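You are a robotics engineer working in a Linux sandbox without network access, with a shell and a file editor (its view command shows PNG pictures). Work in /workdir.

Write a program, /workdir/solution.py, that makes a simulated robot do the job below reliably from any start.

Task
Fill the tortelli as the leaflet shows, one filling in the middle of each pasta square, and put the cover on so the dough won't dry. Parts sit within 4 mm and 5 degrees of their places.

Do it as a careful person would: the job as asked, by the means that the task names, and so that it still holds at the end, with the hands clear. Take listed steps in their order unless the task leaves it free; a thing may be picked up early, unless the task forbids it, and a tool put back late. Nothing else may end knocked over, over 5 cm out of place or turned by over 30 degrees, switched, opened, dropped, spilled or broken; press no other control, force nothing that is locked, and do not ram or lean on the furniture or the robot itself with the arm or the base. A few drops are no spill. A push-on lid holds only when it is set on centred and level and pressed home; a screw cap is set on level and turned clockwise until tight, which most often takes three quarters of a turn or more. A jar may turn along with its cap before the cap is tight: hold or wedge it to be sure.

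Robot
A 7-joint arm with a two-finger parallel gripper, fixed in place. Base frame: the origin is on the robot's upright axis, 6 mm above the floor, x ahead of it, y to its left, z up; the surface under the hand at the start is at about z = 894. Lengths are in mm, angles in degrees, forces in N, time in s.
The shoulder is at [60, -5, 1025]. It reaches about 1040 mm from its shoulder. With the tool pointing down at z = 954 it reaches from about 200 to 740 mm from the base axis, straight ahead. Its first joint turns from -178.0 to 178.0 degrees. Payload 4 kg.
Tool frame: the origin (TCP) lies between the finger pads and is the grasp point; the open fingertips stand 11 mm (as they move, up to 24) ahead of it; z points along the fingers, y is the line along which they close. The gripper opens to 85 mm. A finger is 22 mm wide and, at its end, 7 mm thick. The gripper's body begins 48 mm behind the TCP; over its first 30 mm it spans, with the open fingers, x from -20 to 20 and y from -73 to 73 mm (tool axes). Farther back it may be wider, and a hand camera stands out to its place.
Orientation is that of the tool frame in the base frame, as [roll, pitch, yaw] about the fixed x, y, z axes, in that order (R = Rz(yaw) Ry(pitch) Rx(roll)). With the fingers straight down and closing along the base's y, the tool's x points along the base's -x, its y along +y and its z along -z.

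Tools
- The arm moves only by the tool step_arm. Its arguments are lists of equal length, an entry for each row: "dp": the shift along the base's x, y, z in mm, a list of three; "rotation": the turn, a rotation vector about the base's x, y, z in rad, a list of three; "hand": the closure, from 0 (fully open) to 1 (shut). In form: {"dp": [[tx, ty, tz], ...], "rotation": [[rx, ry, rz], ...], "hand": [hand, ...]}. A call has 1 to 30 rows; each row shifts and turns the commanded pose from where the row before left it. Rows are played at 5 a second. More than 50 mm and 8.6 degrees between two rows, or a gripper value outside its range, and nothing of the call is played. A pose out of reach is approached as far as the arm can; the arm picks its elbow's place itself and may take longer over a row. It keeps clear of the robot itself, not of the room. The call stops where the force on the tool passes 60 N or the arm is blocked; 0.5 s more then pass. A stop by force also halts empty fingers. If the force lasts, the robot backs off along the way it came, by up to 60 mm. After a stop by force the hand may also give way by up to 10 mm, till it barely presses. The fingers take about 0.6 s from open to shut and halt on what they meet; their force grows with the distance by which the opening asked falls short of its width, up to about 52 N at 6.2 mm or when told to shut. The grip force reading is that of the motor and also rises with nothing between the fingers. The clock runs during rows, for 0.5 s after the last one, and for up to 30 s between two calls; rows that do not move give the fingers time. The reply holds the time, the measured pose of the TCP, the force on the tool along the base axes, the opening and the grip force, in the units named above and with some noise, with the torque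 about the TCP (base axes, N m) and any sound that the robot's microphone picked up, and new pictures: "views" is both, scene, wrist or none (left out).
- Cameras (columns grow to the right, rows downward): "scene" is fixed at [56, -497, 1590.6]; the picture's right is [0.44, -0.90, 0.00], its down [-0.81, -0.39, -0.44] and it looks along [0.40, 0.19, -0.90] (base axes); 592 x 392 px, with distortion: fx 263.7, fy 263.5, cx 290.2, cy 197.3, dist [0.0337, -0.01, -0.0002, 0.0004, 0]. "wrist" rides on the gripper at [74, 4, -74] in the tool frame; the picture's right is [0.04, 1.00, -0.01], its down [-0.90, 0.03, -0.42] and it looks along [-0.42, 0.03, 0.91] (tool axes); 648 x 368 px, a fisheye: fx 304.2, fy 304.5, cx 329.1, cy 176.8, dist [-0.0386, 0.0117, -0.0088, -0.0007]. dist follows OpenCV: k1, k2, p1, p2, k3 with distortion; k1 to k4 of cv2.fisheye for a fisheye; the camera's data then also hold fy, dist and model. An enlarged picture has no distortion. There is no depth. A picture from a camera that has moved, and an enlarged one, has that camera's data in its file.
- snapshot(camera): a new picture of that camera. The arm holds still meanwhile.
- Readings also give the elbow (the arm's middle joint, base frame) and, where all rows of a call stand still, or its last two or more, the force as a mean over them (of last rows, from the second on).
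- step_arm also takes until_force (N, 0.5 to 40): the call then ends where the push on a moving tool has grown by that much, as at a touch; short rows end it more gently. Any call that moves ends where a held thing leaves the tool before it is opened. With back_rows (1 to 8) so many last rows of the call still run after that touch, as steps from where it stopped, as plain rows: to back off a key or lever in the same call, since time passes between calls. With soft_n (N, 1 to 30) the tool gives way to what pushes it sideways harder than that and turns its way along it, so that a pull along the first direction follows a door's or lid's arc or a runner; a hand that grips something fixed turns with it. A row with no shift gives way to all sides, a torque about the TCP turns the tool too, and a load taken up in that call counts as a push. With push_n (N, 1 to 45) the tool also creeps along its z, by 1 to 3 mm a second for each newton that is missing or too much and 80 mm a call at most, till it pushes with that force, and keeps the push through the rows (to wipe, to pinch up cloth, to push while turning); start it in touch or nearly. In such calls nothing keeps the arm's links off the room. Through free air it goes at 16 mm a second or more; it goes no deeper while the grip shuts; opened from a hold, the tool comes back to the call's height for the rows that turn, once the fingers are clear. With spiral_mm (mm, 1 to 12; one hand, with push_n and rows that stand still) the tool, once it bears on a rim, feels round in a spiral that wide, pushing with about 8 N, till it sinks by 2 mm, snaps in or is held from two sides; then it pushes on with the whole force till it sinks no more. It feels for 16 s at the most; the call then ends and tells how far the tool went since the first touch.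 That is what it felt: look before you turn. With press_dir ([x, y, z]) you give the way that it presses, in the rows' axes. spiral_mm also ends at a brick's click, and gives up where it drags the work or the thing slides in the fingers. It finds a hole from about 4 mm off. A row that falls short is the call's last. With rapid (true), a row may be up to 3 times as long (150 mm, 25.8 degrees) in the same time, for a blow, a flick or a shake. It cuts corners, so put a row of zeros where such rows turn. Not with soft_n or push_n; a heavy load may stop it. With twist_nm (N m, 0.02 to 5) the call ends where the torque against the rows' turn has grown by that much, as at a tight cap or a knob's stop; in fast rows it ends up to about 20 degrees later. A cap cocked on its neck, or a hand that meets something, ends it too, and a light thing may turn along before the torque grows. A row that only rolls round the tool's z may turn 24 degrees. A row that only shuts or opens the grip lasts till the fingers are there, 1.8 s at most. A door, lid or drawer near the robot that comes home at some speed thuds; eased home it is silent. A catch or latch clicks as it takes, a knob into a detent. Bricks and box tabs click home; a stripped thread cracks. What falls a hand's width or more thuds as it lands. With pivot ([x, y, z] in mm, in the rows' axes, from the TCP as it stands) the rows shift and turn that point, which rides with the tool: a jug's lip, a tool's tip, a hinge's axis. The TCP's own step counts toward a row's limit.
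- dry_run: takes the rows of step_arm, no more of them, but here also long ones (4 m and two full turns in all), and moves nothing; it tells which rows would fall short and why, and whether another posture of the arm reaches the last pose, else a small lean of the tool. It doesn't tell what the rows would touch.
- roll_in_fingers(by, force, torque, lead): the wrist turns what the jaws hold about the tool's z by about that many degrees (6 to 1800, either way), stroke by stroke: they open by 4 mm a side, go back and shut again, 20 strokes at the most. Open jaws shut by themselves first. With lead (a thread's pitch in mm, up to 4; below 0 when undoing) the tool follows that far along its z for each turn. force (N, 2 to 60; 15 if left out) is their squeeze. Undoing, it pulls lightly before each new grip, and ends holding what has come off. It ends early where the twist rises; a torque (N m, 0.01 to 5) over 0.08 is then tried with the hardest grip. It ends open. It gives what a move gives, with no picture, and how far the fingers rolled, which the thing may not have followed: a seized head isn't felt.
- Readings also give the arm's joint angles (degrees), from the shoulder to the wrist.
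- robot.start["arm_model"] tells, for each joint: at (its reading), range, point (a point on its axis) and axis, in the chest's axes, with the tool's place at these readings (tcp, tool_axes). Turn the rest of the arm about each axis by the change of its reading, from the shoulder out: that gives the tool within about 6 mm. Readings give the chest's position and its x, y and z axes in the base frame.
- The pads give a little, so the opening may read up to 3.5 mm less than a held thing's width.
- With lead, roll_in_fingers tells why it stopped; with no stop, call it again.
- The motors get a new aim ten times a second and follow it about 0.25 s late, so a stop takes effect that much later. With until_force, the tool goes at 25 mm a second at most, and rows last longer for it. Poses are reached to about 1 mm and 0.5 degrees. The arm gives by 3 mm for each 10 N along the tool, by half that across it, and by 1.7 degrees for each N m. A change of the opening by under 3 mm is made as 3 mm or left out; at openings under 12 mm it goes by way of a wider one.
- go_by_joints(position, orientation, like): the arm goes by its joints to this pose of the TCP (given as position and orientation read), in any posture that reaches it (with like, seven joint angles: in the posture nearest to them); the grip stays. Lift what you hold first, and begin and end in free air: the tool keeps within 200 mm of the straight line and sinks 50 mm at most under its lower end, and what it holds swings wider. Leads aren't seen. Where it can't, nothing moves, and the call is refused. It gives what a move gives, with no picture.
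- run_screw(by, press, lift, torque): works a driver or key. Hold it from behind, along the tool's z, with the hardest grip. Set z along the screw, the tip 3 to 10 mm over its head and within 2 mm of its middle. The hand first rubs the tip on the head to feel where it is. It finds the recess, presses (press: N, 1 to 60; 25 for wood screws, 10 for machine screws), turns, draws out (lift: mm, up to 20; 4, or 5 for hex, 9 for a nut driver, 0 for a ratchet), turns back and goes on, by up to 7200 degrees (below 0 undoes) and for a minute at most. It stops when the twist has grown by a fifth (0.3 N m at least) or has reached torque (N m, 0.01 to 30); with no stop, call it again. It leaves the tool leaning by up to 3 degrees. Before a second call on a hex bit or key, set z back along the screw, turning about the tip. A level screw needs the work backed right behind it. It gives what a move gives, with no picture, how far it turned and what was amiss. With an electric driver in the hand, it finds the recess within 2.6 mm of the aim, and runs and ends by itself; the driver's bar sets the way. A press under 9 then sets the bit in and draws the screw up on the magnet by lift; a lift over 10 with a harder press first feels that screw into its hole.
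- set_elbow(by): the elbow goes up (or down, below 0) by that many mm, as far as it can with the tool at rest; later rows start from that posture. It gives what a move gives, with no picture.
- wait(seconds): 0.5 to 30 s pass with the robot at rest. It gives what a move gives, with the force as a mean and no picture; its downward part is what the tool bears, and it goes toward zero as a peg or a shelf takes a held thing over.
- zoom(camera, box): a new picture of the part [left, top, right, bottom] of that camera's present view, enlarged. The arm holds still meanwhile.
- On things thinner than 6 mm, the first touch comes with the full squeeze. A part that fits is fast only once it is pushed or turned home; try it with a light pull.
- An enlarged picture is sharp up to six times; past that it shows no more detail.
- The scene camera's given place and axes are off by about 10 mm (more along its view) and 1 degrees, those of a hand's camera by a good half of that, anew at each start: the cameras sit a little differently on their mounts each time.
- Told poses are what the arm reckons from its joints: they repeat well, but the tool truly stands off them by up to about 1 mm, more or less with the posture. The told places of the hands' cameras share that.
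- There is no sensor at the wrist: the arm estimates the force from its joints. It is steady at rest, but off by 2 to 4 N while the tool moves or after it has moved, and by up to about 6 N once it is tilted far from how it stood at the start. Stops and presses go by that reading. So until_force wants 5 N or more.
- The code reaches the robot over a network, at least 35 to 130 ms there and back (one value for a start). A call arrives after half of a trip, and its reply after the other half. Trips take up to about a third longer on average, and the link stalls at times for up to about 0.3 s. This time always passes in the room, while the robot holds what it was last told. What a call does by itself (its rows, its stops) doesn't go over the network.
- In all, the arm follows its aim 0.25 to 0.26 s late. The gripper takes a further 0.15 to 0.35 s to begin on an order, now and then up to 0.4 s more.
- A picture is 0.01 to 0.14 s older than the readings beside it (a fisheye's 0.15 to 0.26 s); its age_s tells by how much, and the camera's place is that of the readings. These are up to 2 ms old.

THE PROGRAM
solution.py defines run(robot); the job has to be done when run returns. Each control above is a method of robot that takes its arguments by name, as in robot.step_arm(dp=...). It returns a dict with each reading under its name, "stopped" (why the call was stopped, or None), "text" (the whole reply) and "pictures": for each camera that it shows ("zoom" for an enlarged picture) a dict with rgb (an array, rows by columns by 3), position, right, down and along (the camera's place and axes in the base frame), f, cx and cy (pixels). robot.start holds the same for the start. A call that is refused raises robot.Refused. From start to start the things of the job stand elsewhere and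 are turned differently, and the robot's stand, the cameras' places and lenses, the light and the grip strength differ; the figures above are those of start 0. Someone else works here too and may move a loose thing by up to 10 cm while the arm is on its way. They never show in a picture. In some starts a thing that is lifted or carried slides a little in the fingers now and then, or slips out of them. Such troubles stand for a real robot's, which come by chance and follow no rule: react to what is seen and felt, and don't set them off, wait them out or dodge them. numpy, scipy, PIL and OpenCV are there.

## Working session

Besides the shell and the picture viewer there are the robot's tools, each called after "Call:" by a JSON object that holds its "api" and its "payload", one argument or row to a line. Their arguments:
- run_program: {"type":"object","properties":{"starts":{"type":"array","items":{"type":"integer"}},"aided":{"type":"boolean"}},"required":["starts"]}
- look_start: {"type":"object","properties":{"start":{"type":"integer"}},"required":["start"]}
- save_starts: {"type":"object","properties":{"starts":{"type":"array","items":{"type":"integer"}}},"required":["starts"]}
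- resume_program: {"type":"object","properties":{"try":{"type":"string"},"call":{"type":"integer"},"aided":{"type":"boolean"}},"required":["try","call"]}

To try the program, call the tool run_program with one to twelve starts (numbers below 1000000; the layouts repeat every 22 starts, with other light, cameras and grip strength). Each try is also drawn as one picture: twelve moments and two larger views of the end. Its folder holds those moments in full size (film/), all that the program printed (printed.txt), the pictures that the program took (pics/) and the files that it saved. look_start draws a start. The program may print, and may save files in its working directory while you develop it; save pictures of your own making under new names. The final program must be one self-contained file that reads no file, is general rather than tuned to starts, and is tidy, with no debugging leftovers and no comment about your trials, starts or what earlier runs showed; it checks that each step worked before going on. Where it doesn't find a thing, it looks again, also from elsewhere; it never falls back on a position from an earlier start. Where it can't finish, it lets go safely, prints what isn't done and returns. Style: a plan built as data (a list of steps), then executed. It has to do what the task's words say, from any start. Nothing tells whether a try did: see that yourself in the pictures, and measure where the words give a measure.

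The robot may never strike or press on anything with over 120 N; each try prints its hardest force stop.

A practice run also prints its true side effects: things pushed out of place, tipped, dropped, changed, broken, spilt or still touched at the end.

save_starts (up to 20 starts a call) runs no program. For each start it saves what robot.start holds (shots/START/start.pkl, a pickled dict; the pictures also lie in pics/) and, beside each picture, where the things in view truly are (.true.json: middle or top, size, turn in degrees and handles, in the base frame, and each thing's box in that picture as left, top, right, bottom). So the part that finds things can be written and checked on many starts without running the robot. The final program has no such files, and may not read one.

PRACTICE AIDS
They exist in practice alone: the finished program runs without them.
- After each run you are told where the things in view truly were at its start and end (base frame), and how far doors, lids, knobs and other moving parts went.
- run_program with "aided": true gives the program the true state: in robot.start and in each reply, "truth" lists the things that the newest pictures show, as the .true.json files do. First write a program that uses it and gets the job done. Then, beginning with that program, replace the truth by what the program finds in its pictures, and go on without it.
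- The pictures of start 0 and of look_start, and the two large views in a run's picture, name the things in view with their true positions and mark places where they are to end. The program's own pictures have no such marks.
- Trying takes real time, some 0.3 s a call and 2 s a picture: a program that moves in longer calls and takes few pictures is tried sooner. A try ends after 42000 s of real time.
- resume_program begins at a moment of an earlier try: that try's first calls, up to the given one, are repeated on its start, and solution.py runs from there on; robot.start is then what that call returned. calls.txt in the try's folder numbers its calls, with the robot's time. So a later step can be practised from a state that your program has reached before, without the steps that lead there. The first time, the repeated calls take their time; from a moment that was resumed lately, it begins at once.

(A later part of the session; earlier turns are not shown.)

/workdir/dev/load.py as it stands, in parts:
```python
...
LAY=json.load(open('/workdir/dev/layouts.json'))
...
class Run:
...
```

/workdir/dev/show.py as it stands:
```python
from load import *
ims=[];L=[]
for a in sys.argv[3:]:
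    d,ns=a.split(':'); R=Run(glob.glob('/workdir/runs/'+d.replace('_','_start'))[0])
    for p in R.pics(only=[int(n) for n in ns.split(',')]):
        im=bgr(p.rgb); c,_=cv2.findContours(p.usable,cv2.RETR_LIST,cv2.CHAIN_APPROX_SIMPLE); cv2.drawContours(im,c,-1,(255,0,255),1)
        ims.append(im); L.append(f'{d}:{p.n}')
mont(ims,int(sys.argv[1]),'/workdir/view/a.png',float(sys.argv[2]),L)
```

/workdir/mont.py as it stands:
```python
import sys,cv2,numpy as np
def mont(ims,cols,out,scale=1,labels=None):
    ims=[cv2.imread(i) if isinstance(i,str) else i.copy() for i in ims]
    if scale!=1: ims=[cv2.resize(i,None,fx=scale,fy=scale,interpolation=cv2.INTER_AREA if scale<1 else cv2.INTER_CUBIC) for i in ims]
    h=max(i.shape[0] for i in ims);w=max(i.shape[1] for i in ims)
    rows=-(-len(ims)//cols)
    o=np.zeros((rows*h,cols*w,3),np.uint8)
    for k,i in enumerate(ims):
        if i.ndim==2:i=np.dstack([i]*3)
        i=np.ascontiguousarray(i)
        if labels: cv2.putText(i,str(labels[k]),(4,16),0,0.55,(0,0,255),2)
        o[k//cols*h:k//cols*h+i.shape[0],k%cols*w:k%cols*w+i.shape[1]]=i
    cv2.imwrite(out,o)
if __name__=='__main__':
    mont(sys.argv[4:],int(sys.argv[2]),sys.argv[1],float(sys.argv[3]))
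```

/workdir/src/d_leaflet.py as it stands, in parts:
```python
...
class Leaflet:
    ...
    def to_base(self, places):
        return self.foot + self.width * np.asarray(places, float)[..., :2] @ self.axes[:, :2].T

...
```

```bash
cd /workdir && cat src/c_board.py; cd dev; python show.py 3 0.8 015_47:6,8,10,12,14,16
```

```text
# ----------------------------------------------------------------- the board

# The set's parts keep their proportions; these are their sizes at scale 1.
SQUARE, HALF_CUT = 68.3, 0.55
BOARD_HALF = np.array([195.0, 91.5])
RIM_WIDTH, RIM_TOP, LINER_TOP, PASTA_TOP = 7.0, 14.6, 6.3, 7.3
SCALE_RANGE = (0.75, 1.2)


@dataclass
class Board:
    """centre lies on the pasta; the green edge is on the left when facing along yaw."""
    centre: np.ndarray
    yaw: float
    scale: float

    @property
    def table(self):
        return self.centre[2] - PASTA_TOP * self.scale

    def to_base(self, points):
        return self.centre + self.scale * np.asarray(points, float) @ level_axes(self.yaw).T

    def to_own(self, points):
        return (np.asarray(points, float) - self.centre) @ level_axes(self.yaw) / self.scale

    def square(self, edge, number):
        """The middle of a pasta square, 1 to 5, in the row along the green or ochre edge."""
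        side = 0.5 if edge == "green" else -0.5
        return self.to_base([(number - 3) * SQUARE, side * SQUARE, 0])

    @property
    def rim(self):
        return Rim(self.to_base([0, 0, RIM_TOP - PASTA_TOP]), self.yaw, BOARD_HALF * self.scale,
                   RIM_WIDTH * self.scale)


def pasta_mask(values):
    return (values[..., 2] > 0.6) & (values[..., 1] > 0.03) & (values[..., 1] < 0.6)


def spot_board(picture, z):
    """The board's rough pose from the outline of its pasta, supposed at height z."""
    pitch = 3.0
    points = plane_grid(np.array([450.0, 0.0, z]), unit(0), unit(90), 600, 900, pitch)
    values, seen = picture.sample(points, picture.tints)
    mask = without_holes(smooth_mask(pasta_mask(values) & seen, cv2.MORPH_CLOSE, 3))
    best = None
    for blob in blobs(smooth_mask(mask, cv2.MORPH_OPEN, 9), 2000):
        corners = cv2.boxPoints(cv2.minAreaRect(points[blob[:, 1], blob[:, 0], :2]
                                                .astype(np.float32)))
        short, long = sorted([corners[1] - corners[0], corners[2] - corners[1]],
                             key=np.linalg.norm)
        length, width = np.linalg.norm(long), np.linalg.norm(short)
        scale, fill = length / (5 * SQUARE), len(blob) * pitch ** 2 / (length * width)
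        if (SCALE_RANGE[0] < scale < SCALE_RANGE[1] and 2.0 < length / width < 2.9
                and fill > (best[0] if best else 0.55)):
            best = fill, Board(at_height(corners.mean(0), z), bearing(long), scale)


def green_edge_evidence(picture, board):
    """Above 0 where the board's left rim is greener than its right one."""
    along = np.linspace(-0.9, 0.9, 60) * BOARD_HALF[0]
    rims = [[[x, side * (BOARD_HALF[1] - RIM_WIDTH / 2), RIM_TOP - PASTA_TOP] for x in along]
            for side in (1, -1)]
    colours, seen = picture.sample(board.to_base(rims))
    if seen.sum(1).min() < 10:
        return 0.0
    left, right = (np.median(row[ok, 1]) for row, ok in zip(tints(colours), seen))
    return float(right - left)


def grid_marks():
    """Points on the cuts and the outline of the pasta: place, normal, is it outline."""
    marks = []
    spread = np.linspace(0.12, 0.88, 7)
    for line, cell, t in itertools.product(np.arange(-2.5, 3), (-1, 0), spread):
        marks.append((line, cell + t, 0, np.sign(line), 0, 0, abs(line) > 2))
    for line, cell, t in itertools.product((-1, 0, 1), np.arange(-2.5, 2), spread):
        marks.append((cell + t, line, 0, 0, line or 1, 0, line != 0))
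    marks = np.array(marks, float)
    normals, is_outline = marks[:, 3:6], marks[:, 6:]
    return marks[:, :3] * SQUARE - HALF_CUT * is_outline * normals, normals, is_outline[:, 0] > 0


GRID_PLACES, GRID_NORMALS, GRID_IS_OUTLINE = grid_marks()


def trace_grid(picture, board, search):
    """Find the grid marks near where board has them: which, their rays, how many in sight."""
    step = max(0.2, picture.mm_per_pixel(board.centre) / 3)
    offsets = np.arange(-search - 6 * step, search + 6.5 * step, step)
    across = GRID_PLACES[:, None] + offsets[None, :, None] * GRID_NORMALS[:, None]
    along = np.cross(GRID_NORMALS, UP)[:, None]
    strips = [picture.sample(board.to_base(across + s * along)) for s in (-3, -1.5, 0, 1.5, 3)]
    colours = np.mean([strip[0] for strip in strips], 0)
    seen = np.all([strip[1] for strip in strips], (0, 2))
    values = tints(colours)
    cut = gaussian_filter1d(values[..., 0], 3, axis=1, order=2, mode="nearest") * 9
    light = (colours / (colours[:, :, :1].mean(1, keepdims=True) + 8)) ** GAMMA
    whiteness = light[..., 2] - light[..., 0]
    outline = gaussian_filter1d(whiteness, 3, axis=1, order=1, mode="nearest") * 3
    found, strength = peaks(np.where(GRID_IS_OUTLINE[:, None], outline, cut), offsets)
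    yellow = values[:, :4, 2].mean(1) > 0.55
    which = np.flatnonzero(seen & yellow & (strength > np.where(GRID_IS_OUTLINE, 0.05, 0.015)))
    points = board.to_base(GRID_PLACES[which] + found[which, None] * GRID_NORMALS[which])
    return which, normalised(points - picture.origin), int(seen.sum())


def grid_misses(board, which, origin, rays):
    """By how much the rays miss their grid lines."""
    points = board.to_own(meet_level(origin, rays, board.centre[2]))
    return ((points - GRID_PLACES[which]) * GRID_NORMALS[which]).sum(1)


def bare_share(picture, board):
    """How much of the pasta's supposed place, as far as it is in sight, lacks its colour."""
    points = plane_grid(np.zeros(3), unit(0), unit(90), 2.4 * SQUARE, 0.9 * SQUARE, 5)
    values, seen = picture.sample(board.to_base(points), picture.tints)
    off_middles = np.hypot(wrap(points[..., 0], SQUARE), np.abs(points[..., 1]) - SQUARE / 2)
    seen &= off_middles > 27
    return ((values[..., 2] < 0.2) & seen).sum() / max(seen.sum(), 1)


def fit_board(picture, board, searches=(10, 3), fit_scale=False):
    """The board's exact pose near the given one, or None if its grid isn't there."""
    def varied(x):
        return Board(board.centre + [x[0], x[1], 0], board.yaw + x[2],
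                     board.scale * (1 + fit_scale * x[3] / 100))

    for search in searches:
        which, rays, in_sight = trace_grid(picture, board, search)
        if len(which) < 25:
            return None
        fit = least_squares(lambda x: np.append(
            grid_misses(varied(x), which, picture.origin, rays), 0.01 * x),
            np.zeros(4), loss="soft_l1", f_scale=0.3)
        board = varied(fit.x)
    slack = 1.5 if fit_scale else 0.8
    agree = which[np.abs(fit.fun[:-4]) < slack]
    both_ways = np.abs(GRID_NORMALS[agree, :2]).sum(0).min() >= 8
    fits = len(agree) > 0.5 * in_sight and both_ways and bare_share(picture, board) < 0.08
    DEBUG.update(fit=(len(which), len(agree), in_sight, both_ways, round(bare_share(picture, board), 2)))
    return board if fits else None


def find_board(picture, z, scale=None):
    """The board anywhere in the picture, or None."""
    board = spot_board(picture, z)
    if board:
        board = fit_board(picture, replace(board, scale=scale or board.scale),
                          (16, 6, 3), fit_scale=scale is None)
    if board and green_edge_evidence(picture, board) < 0:
        board.yaw = wrap(board.yaw + 180)
    return board


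def calibrate(sightings, board):
    """Adjust the hand camera's mount and the board to pictures from several poses.

    A sighting is a picture with the grid marks and rays found in it. Returns the
    camera's shift and turn in its own axes, the board, and the remaining scatter.
    """
    def unpack(x):
        turn = Rotation.from_rotvec(x[3:6], degrees=True).as_matrix()
        return x[:3], turn, Board(board.centre + x[6:9], board.yaw + x[9],
                                  board.scale * (1 + x[10] / 100))

    def misses(x):
        shift, turn, adjusted = unpack(x)
        parts = []
        for (picture, which, rays), stray in zip(sightings, x[11:].reshape(-1, 6)):
            wobble = Rotation.from_rotvec(stray[3:], degrees=True).as_matrix()
            parts.append(grid_misses(
                adjusted, which, picture.origin + picture.axes @ shift + stray[:3],
                rays @ (wobble @ picture.axes @ turn @ picture.axes.T).T))
        return np.concatenate(parts)

    spread = np.array([5.0] * 3 + [0.6] * 3 + [100.0] * 5
                      + ([0.4] * 3 + [0.05] * 3) * len(sightings))

    def weighed(x):
        miss = misses(x) / 0.3
        return np.append(miss / (1 + miss ** 2) ** 0.4, x / spread)

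    x = least_squares(weighed, np.zeros(len(spread)), x_scale=np.minimum(spread, 1)).x
    return (*unpack(x), float(np.median(np.abs(misses(x)))))
```

View /workdir/view/a.png

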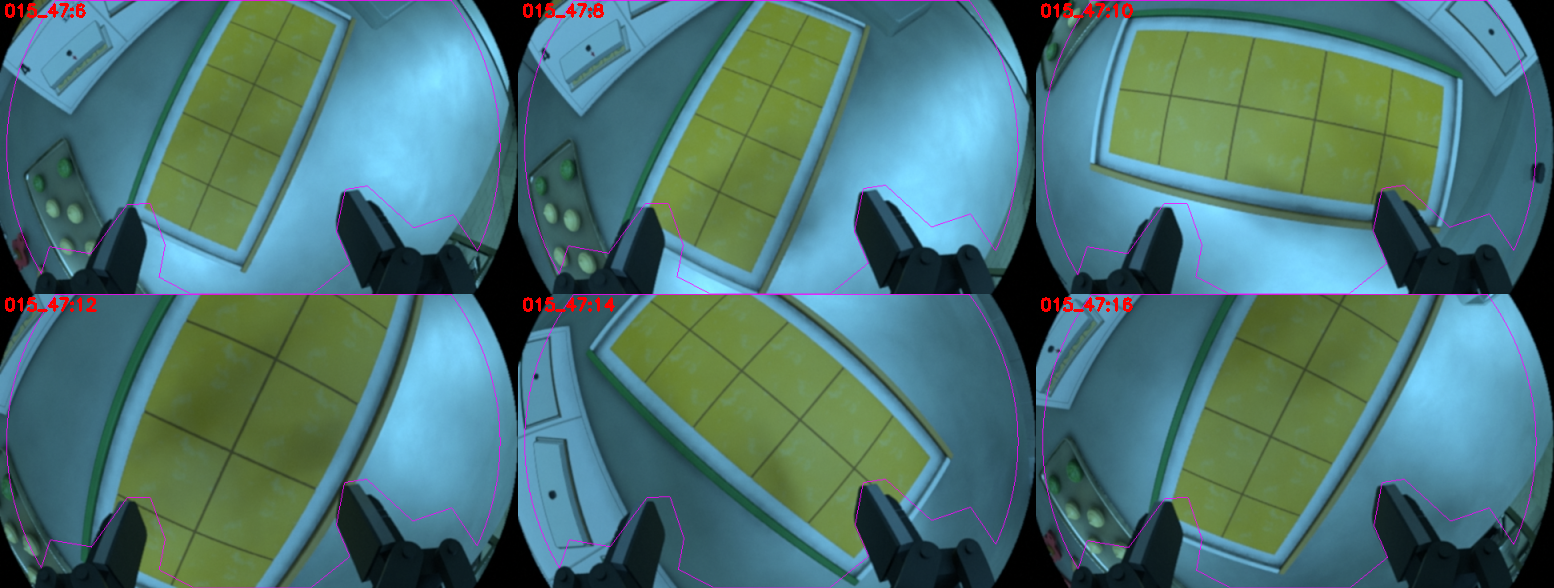

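```bash
cd /workdir/dev && python - <<'E'
from load import *
R=Run('/workdir/runs/013_start51'); last=None; print(R.leaflet, R.leaflet.to_base([0,.5]))
for n,c in enumerate(R.calls,1):
    r=c['reply']
    if r.get('pictures'):
        for t in r.get('truth') or []:
            if 'leaflet' in t['name']:
                if (t['centre'],t['yaw'])!=last: print(n,'since',locals().get('ln'),c['stack'][-3:],t['centre'],t['yaw'],t['size'],t['tilt'])
                last=(t['centre'],t['yaw']); ln=n
E
cat ../src/d_leaflet.py | head -60
```

```text
Leaflet(foot=array([ 717.48022857, -433.31832921,  895.02986657]), yaw=-90.96325602883456, width=np.float64(434.5419931272418)) [ 826.10037468 -435.144622   1083.1920691 ]
4 since None ['locate_leaflet', 'leaflet_sightings', 'look'] [817.0, -435.0, 1034.0] -91.0 [435.0, 200.0, 275.0] 0
224 since 207 ['locate_leaflet', 'leaflet_sightings', 'look'] [815.0, -388.0, 1034.0] -99.0 [435.0, 200.0, 275.0] 0
238 since 232 ['lower_into_seat', 'line_up', 'zoom'] [826.0, -275.0, 1034.0] -105.0 [435.0, 200.0, 275.0] 0
# --------------------------------------------------------------- the leaflet

# Places on the sheet, in widths: to the right of its middle, and up from its foot.
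SHEET_LEAN, SHEET_HEIGHT, SHEET_DEPTH = 30.0, 0.73, 0.46
PANEL_PITCH, DRAWING_HEIGHT = 0.319, 0.459
DRAWINGS = np.array([[n * PANEL_PITCH, DRAWING_HEIGHT] for n in (-1, 0, 1)])
ICONS = DRAWINGS + [0.121, 0.164]


@dataclass
class Leaflet:
    """foot is the middle of the sheet's lower edge, which runs to the right along yaw."""
    foot: np.ndarray
    yaw: float
    width: float

    @property
    def axes(self):
        """To the right, up the sheet, out of the sheet."""
        lean = np.radians(SHEET_LEAN)
        up = np.sin(lean) * unit(self.yaw + 90) + np.cos(lean) * UP
        out = np.cos(lean) * unit(self.yaw - 90) + np.sin(lean) * UP
        return np.column_stack([unit(self.yaw), up, out])

    def to_base(self, places):
        return self.foot + self.width * np.asarray(places, float)[..., :2] @ self.axes[:, :2].T

    @property
    def sheet(self):
        return self.to_base(list(itertools.product(np.linspace(-0.51, 0.51, 9),
                                                   np.linspace(-0.01, SHEET_HEIGHT, 7))))

    def distance(self, points):
        """How far points are from the leaflet and its stand."""
        right, up, out = np.moveaxis((points - self.foot) @ self.axes, -1, 0)
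        beyond = [np.abs(right) - self.width / 2, up - SHEET_HEIGHT * self.width, out]
        return np.linalg.norm(np.maximum(beyond, 0), axis=0)

    def wall_distance(self, points):
        """How far points are in front of the stand's back, behind which the wall may be."""
        return SHEET_DEPTH * self.width - (points - self.foot) @ unit(self.yaw + 90)


def find_leaflet(picture, table):
    """The leaflet, known by its three coloured drawings and their icons, or None."""
    yellow = picture.tints[..., 2]
    window = np.ones((int(picture.focal[0] / 7),) * 2, np.uint8)
    paper = cv2.morphologyEx(cv2.GaussianBlur(yellow, (0, 0), 2), cv2.MORPH_OPEN, window)
    mask = smooth_mask((yellow - paper > 0.2) & (picture.usable > 0), cv2.MORPH_CLOSE, 3)
    spots = sorted(blobs(mask, 12), key=len, reverse=True)[:60]
    if len(spots) < 5:
        return None
    middles = np.array([spot.mean(0) for spot in spots])
    rays = picture.rays(middles)
    marks = np.vstack([DRAWINGS, ICONS[1:]])
    rise = DRAWING_HEIGHT * np.cos(np.radians(SHEET_LEAN))
    best = None
    for pair in itertools.permutations(np.flatnonzero(rays[:25, 2] < -0.1), 2):
        left, right = (rays[n] / -rays[n, 2] for n in pair)
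        width_per_drop = np.linalg.norm(right - left) / (2 * PANEL_PITCH)
```

```bash
cd /workdir/dev && awk '/^19[0-9] /{p=1} /^240 /{p=0} p' ../runs/013_start51/log.txt | sed -E 's/ t[0-9.]+ / /; s/ q\[[^]]*\]//; s#(execute|put_on)/##g; s#/play##' | cut -c1-150; python - <<'E'
from load import *
print([ (t['name'],t['centre'],t['yaw'],t['size']) for t in LAY['7'] if any(k in t['name'] for k in('board','cover'))])
E
ls ../runs/013_start51/film
```

```text
190 reopen_misfilled/misfilled/survey/zoom
191 view/travel/move p[379.9,-308.8,1049.7] F[1.1,0.1,1.6] g85.3 
192 reopen_misfilled/misfilled/survey/zoom
MISFILLED []
193 locate/set_opening p[380.2,-309.1,1049.5] F[0.9,0.0,1.5] g85.3 
194 locate/back_off/move p[371.4,-299.7,1085.7] F[0.6,-0.2,0.3] g85.3 
195 back_off/overlook/swing/turn_joints p[437.3,-362.3,1201.2] F[-1.5,-1.7,0.0] g85.3 
196 locate/back_off/overlook/rest p[436.9,-362.0,1201.3] F[-1.6,-1.4,-0.3] g85.3 
197 leaflet_sightings/overlook/swing/turn_joints p[499.4,-407.0,1277.1] F[1.3,-0.8,2.2] g85.3 
198 locate_leaflet/leaflet_sightings/overlook/rest p[499.4,-406.8,1277.1] F[1.8,-0.6,2.1] g85.3 
199 locate/locate_leaflet/leaflet_sightings/look
200 locate/overlook/swing/turn_joints p[487.1,-395.5,1256.2] F[0.9,-0.5,2.7] g85.3 
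201 locate/overlook/rest p[487.5,-395.7,1255.7] F[1.0,-0.6,2.5] g85.3 
202 locate/look
203 locate/identify/zoom
COVER [ 717.3 -753.3  963.6] 173.6 [-0.5  0.3] 14.6
204 view/travel/move p[650.9,-667.2,1064.4] F[-0.8,-0.8,1.2] g85.3 
205 locate/identify/zoom
COVER [ 717.5 -753.3  963.6] 173.7 [-0.1  0.1] 15.2
KNOB 0 64 0
206 pick/travel/move p[712.0,-745.5,1015.2] F[0.3,-0.9,2.7] g85.3 
207 draw_near/pick/zoom
HOVER [-0.1 -0.3  0. ]
208 draw_near/pick/move p[711.5,-747.0,988.8] F[-1.2,-1.8,3.2] g85.3 
209 draw_near/pick/feel p[711.2,-747.3,962.6] F[0.3,-0.6,3.1] g55.2 
210 draw_near/pick/set_opening p[711.4,-746.9,962.1] F[-0.1,-0.2,3.8] g28.4 
211 draw_near/rise/move p[711.4,-746.9,962.1] F[0.2,-0.9,1.0] g28.4 
212 draw_near/feel p[591.0,-665.8,966.3] F[1.3,0.0,-0.6] g28.4 
213 draw_near/feel p[571.3,-652.3,967.2] F[-0.3,-2.0,0.4] g28.4 
214 put_down/lower/feel p[571.3,-652.8,964.1] F[1.1,-2.3,3.2] g28.4 stopped in row 5: the force on the tool changed by as much as was aske
DOWN [ 0.  -0.5  2. ] -0.03
215 put_down/lower/feel p[571.2,-652.4,964.2] F[0.2,-2.9,4.6] g28.4 stopped in row 4: the force on the tool changed by as much as was aske
DOWN [-0.1 -0.1  2.1] 0.1
216 draw_near/put_down/release/set_opening p[571.4,-652.4,964.3] F[-0.2,-2.4,3.4] g55.2 
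217 release/rise/move p[571.1,-653.3,1019.5] F[1.3,-2.0,2.2] g85.3 
218 locate/set_opening p[571.1,-653.2,1019.0] F[1.2,-2.0,2.2] g85.3 
219 locate/back_off/move p[531.9,-608.6,1084.8] F[1.2,-1.9,0.3] g85.3 
220 back_off/overlook/swing/turn_joints p[382.9,-410.1,1201.4] F[-0.1,-1.5,0.8] g85.3 
221 locate/back_off/overlook/rest p[383.1,-410.3,1201.1] F[-0.1,-1.5,0.7] g85.3 
222 leaflet_sightings/overlook/swing/turn_joints p[498.9,-406.8,1277.1] F[-0.1,-0.2,2.1] g85.3 
223 locate_leaflet/leaflet_sightings/overlook/rest p[498.7,-406.9,1277.2] F[0.0,-0.3,2.0] g85.3 
224 locate/locate_leaflet/leaflet_sightings/look
225 locate/overlook/swing/turn_joints p[487.1,-395.2,1255.8] F[0.6,0.1,2.1] g85.3 
226 locate/overlook/rest p[487.3,-395.4,1255.9] F[1.0,-0.5,2.4] g85.3 
227 locate/look
228 locate/identify/zoom
COVER [ 578.3 -661.2  963.6] 173.7 [-0.9 -0.2] 17.8
229 view/travel/move p[533.9,-595.4,1088.5] F[0.9,-0.9,1.3] g85.3 
230 locate/identify/zoom
COVER [ 578.2 -660.7  963.6] 173.5 [-0.7  0. ] 21.3
KNOB 15 32 -21
231 pick/travel/move p[574.6,-657.0,1019.8] F[-0.6,1.1,2.8] g85.3 
232 pick/zoom
HOVER [-0.6  0.7  0. ]
233 pick/move p[573.7,-656.6,993.6] F[0.0,0.2,1.3] g85.3 
234 pick/feel p[573.9,-657.3,965.1] F[-0.7,0.2,1.9] g55.2 
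235 pick/set_opening p[574.0,-657.1,966.7] F[2.1,-0.6,3.2] g28.4 
236 lift/haul/move p[573.5,-656.9,1019.5] F[0.5,0.3,-2.1] g28.4 
237 carry/haul/move p[472.6,-382.0,1028.3] F[0.4,-0.7,-0.7] g28.4 
238 lower_into_seat/line_up/zoom
HAND [-0.1 -0.6  1.1] -1.65 [ 1.1 -0.1] 1.6 (61, 61, 86, np.True_, np.float64(0.0)) fix [ -1.5   0.7 -56.4] 1.96
239 line_up/haul/move p[471.3,-381.8,1028.1] F[0.9,-1.2,-1.9] g28.4 
[('lined tortelli board', [475.0, -385.0, 904.0], 152.0, [390.0, 182.0, 15.0]), ('clear pasta cover', [719.0, -753.0, 931.0], -7.0, [370.0, 163.0, 68.0])]
00_0s.png
01_20s.png
02_45s.png
03_82s.png
04_108s.png
05_136s.png
06_171s.png
07_214s.png
08_267s.png
09_371s.png
10_460s.png
11_555s.png
```

```bash
cd /workdir && awk '/^238 /{p=1} p' runs/013_start51/log.txt | grep -vE '^[0-9]+ |^KNOB|^SIGHT' | sed -E 's/np\.(True_|float64|False_)//g' | cut -c1-130 | head -44; cat src/f_cover.py
```

```text
HAND [-0.1 -0.6  1.1] -1.65 [ 1.1 -0.1] 1.6 (61, 61, 86, , (0.0)) fix [ -1.5   0.7 -56.4] 1.96
HAND [0.5 0.2 0.1] -2.23 [0.9 0.2] 4.1 (62, 62, 88, , (0.0)) fix [ -0.6   0.3 -56.2] 2.22
HAND [-0.1  0.1 -0.4] -0.4 [0.6 0.1] 4.9 (62, 62, 87, , (0.0)) fix [ -0.1  -0.7 -56.3] 0.53
DOWN [-0.2 -0.5  5.6] -0.23
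DOWN [-0.7 -1.1  6.7] 0.06
SEAT [0.  0.2 4.6]
HOVER [-0.1 -0.2  0.3]
HAND [-0.2 -0.  -0.7] 0.24 [1.5 0.1] 5.7 (63, 63, 96, , (0.0)) fix [  0.3  -0.5 -53.8] -0.17
DOWN [-0.  -0.4  4.2] 0.13
DOWN [-0.  -0.   4.2] 0.13
SEAT [ 0.3 -0.1  5.1]
HOVER [ 0.2  0.1 -0.6]
HAND [-0.2 -0.1 -0.3] 0.54 [2.3 0.1] 5.2 (63, 63, 96, , (0.0)) fix [  0.   -0.2 -55. ] -0.53
DOWN [-0.   0.2  4.2] 0.03
DOWN [ 0.1 -0.2  4.3] 0.03
SEAT [0.6 0.3 4.4]
HOVER [-0.2 -0.2  0. ]
HAND [ 0.1  0.  -0.5] -0.11 [ 2.5 -0.3] 5.3 (63, 63, 96, , (0.0)) fix [  0.4   0.4 -54.1] 0.19
DOWN [ 0.9 -0.7  4. ] 0.06
DOWN [ 0.9 -0.3  4. ] 0.06
SEAT [ 1.4 -0.6  4.6]
HOVER [0.2 0.1 0.3]
HAND [-0.3  0.3 -1.2] 0.27 [ 1.9 -0.2] 5.4 (63, 63, 96, , (0.0)) fix [  0.6  -0.8 -53.5] -0.2
DOWN [-0.  -0.4  3.7] 0.17
DOWN [-0.1  0.   3.7] 0.17
SEAT [ 0.6 -0.2  5.4]
HOVER [-0.   0.2 -1.4]
HAND [ 0.2 -0.6 -0.1] -0.13 [2.4 0. ] 5.3 (63, 63, 96, , (0.0)) fix [ -0.7  -0.4 -54.1] 0.11
DOWN [ 0.4 -0.5  4.1] 0.39
DOWN [ 0.4 -0.4  4.1] 0.34
SEAT [ 0.9 -0.4  4.2]
HOVER [-0.1 -0.3  0.3]
HAND [ 0.2 -0.3 -0.1] -0.27 [3.  0.1] 5.0 (62, 62, 96, , (0.0)) fix [  0.6  -0.6 -54.6] 0.23
DOWN [0.6 0.3 4.3] 0.26
DOWN [ 0.5 -0.3  4.7] 0.27
SEAT [-0.1  0.6  4.5]
HOVER [ 0.2  0.  -0.1]
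HAND [ 0.  -0.3 -0.3] -0.06 [2.1 0.1] 5.1 (62, 62, 95, , (0.0)) fix [ -0.5  -0.3 -54.9] 0.09
DOWN [-0.1  0.4  6.2] 0.3
DOWN [-0.2 -0.   6.9] 0.46
SEAT [0.5 0.2 5. ]
HOVER [-0.2  0.5 -1.7]
HAND [-0.5 -0.  -3.8] 0.13 [-0.1  0.1] 6.6 (63, 63, 96, , (0.0)) fix [  1.   -1.1 -50.4] -0.13
DOWN [ 0.1  0.2 -0.6] 0.08
# ----------------------------------------------------------------- the cover

COVER_HALF = np.array([185.5, 81.5])
COVER_TOP, KNOB_TOP, KNOB_RADIUS = 42.0, 68.3, 14.3
# Where the edges of the clear cover show: inside its outline, and under the knob's top.
COVER_EDGES = [(0.8, 27.5), (1.9, KNOB_TOP)]
# The knob's head and the flange under it: depth under the top, and radius.
KNOB_PROFILE = np.array([[depth, KNOB_RADIUS] for depth in np.linspace(1.1, 11.8, 8)]
                        + [[24.4, 12.3]])


@dataclass
class Cover:
    """knob is the middle of the knob's top; the cover's length runs along yaw."""
    knob: np.ndarray
    yaw: float
    scale: float

    @property
    def rim(self):
        top = self.knob - (KNOB_TOP - COVER_TOP) * self.scale * UP
        return Rim(top, self.yaw, COVER_HALF * self.scale, COVER_HALF[1] * self.scale)


def trace_knob(picture, top, scale):
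    """The rays that graze a dark knob whose top is about at the given place."""
    middle = top - 11 * scale * UP
    directions = spokes(np.arange(0, 360, 5)) @ picture.plane_through(middle)
    steps = np.arange(6, 30, 0.15) * scale
    blur = max(0.25, picture.mm_per_pixel(top)) / (steps[1] - steps[0])
    colours, seen = picture.sample(middle + steps[:, None] * directions[:, None])
    light = np.minimum(colours.mean(2) / (np.median(colours[:, :15]) + 8), 5) ** 1.6
    found, strength = peaks(gaussian_filter1d(light, blur, axis=1, order=1) * blur, steps)
    clear = (strength > 0.1) & (seen | (steps > found[:, None] + 0.5)).all(1)
    return middle + found[clear, None] * directions[clear] - picture.origin


def fit_knob(picture, top, scale):
    """The middle of the top of a dark knob that shows near a place, or None.

    The size of its outline tells how far away it is.
    """
    depths, radii = KNOB_PROFILE.T * scale

    def misses(place):
        hits = meet_level(picture.origin, rays[:, None], place[2] - depths[:, None])
        return (np.linalg.norm((hits - place)[..., :2], axis=2) - radii).min(1)

    supposed = np.linalg.norm(top - picture.origin)
    slack = max(0.3, 0.6 * picture.mm_per_pixel(top))
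    for spread in (3.0, 2 * slack, slack / 2):
        rays = trace_knob(picture, top, scale)
        if len(rays) < 20:
            return None
        top = least_squares(lambda place: np.append(misses(place), 0.02 * (place - top)), top,
                            loss="cauchy", f_scale=spread).x
        if not 0.7 < np.linalg.norm(top - picture.origin) / supposed < 1.3:
            return None
    agreeing = (np.abs(misses(top)) < slack).sum()
    DEBUG.update(knob=(agreeing, len(rays)), rays=rays, misses=misses(top))  # DEBUG
    return top if agreeing >= max(20, 0.55 * len(rays)) else None


def find_knobs(picture, lowest, scale):
    """The tops of the black knobs in a picture that are at about this height or a little over."""
    radius, pitch, reach = KNOB_RADIUS * scale, 2.5, 2.2 * (picture.origin[2] - lowest)
    points = plane_grid(at_height(picture.origin, lowest - radius / 2), unit(0), unit(90),
                        reach, reach, pitch)
    values, seen = picture.sample(points, picture.tints)
    window = cv2.getStructuringElement(cv2.MORPH_ELLIPSE, (int(4 * radius / pitch) | 1,) * 2)
    darkness = cv2.morphologyEx(values[..., 0], cv2.MORPH_BLACKHAT, window)
    black = seen & (darkness > 0.35) & ~kind_masks(values)["spinach"]
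    tops = []
    for blob in blobs(smooth_mask(black, cv2.MORPH_OPEN, 5), 2 * (radius / pitch) ** 2):
        if np.ptp(blob, axis=0).max() * pitch < 6 * radius:
            middle = points[blob[:, 1], blob[:, 0]].mean(0)
            top = fit_knob(picture, at_height(middle, lowest), scale)
            if top is not None and -30 < top[2] - lowest < 55:
                tops.append(top)
    return sorted(tops, key=lambda top: abs(top[2] - lowest))


def cover_edges(outward):
    """Points beside the cover's upper and lower edge, from its knob: pieces by points by 3."""
    pieces = []
    for (inset, depth), turn in itertools.product(COVER_EDGES, (0, 90, 180, 270)):
        across, along = COVER_HALF[::-1 if turn % 180 else 1]
        places = np.linspace(12 - along, along - 12, 6 * round(along / 18)).reshape(-1, 6, 1)
        pieces.append((across - inset + outward) * unit(turn) + places * unit(turn + 90)
                      - depth * UP)
    return np.concatenate(pieces)


def fit_cover(picture, knob, scale, expected_yaw=None):
    """The cover, level or a little tilted, whose faint edges frame a knob best; and how well."""
    values = picture.tints * np.float32([1, 5, 3])
    if expected_yaw is None:
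        yaws, expected, doubt = np.arange(0, 180, 1.5), np.zeros(3), [0.3, 0.3, 0]
    else:
        yaws, expected, doubt = expected_yaw + np.arange(-12, 13), [0, 0, expected_yaw], 0.3

    def framing(angles, width):
        blurred = cv2.GaussianBlur(values, (0, 0), 0.5 * width / picture.mm_per_pixel(knob))
        turns = Rotation.from_euler("xyz", angles, degrees=True).inv().as_matrix()
        sides = scale * np.array([cover_edges(width), cover_edges(-width)])
        both, seen = picture.sample(knob + sides.reshape(-1, 3) @ turns, blurred)
        shape = (len(angles), *sides.shape[:3], -1)
        steps = np.diff(both.reshape(shape), axis=1)[:, 0] * seen.reshape(shape).all(1)
        contrast = np.linalg.norm(np.clip(steps, -0.15, 0.15).mean(2), axis=2)
        return (np.tanh((contrast / 0.16) ** 2).sum(1)
                - np.linalg.norm((angles - expected) * doubt, axis=1))

    def refined(angles):
        around = np.array(list(itertools.product(range(-2, 3), repeat=3))) * [2, 1, 1]
        for step, width in ((0.6, 3.0), (0.3, 2.0), (0.15, 1.5), (0.07, 1.5)):
            scores = framing(angles + step * around, width)
            angles = angles + step * around[scores.argmax()]
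        return scores.max(), angles[2], angles[0], angles[1]

    rough = np.array(list(itertools.product((-3, 0, 3), np.arange(-4.5, 5, 1.5), yaws)))
    rough_scores = np.concatenate([framing(part, 4.0) for part in np.split(rough, 21)])
    score, yaw, *tilt = max(map(refined, rough[np.argsort(-rough_scores)[:4]]))
    DEBUG.update(tilt=np.round(tilt, 1), score=round(score - np.median(rough_scores), 1))  # DEBUG
    return Cover(knob, float(yaw), scale), float(score - np.median(rough_scores))
```

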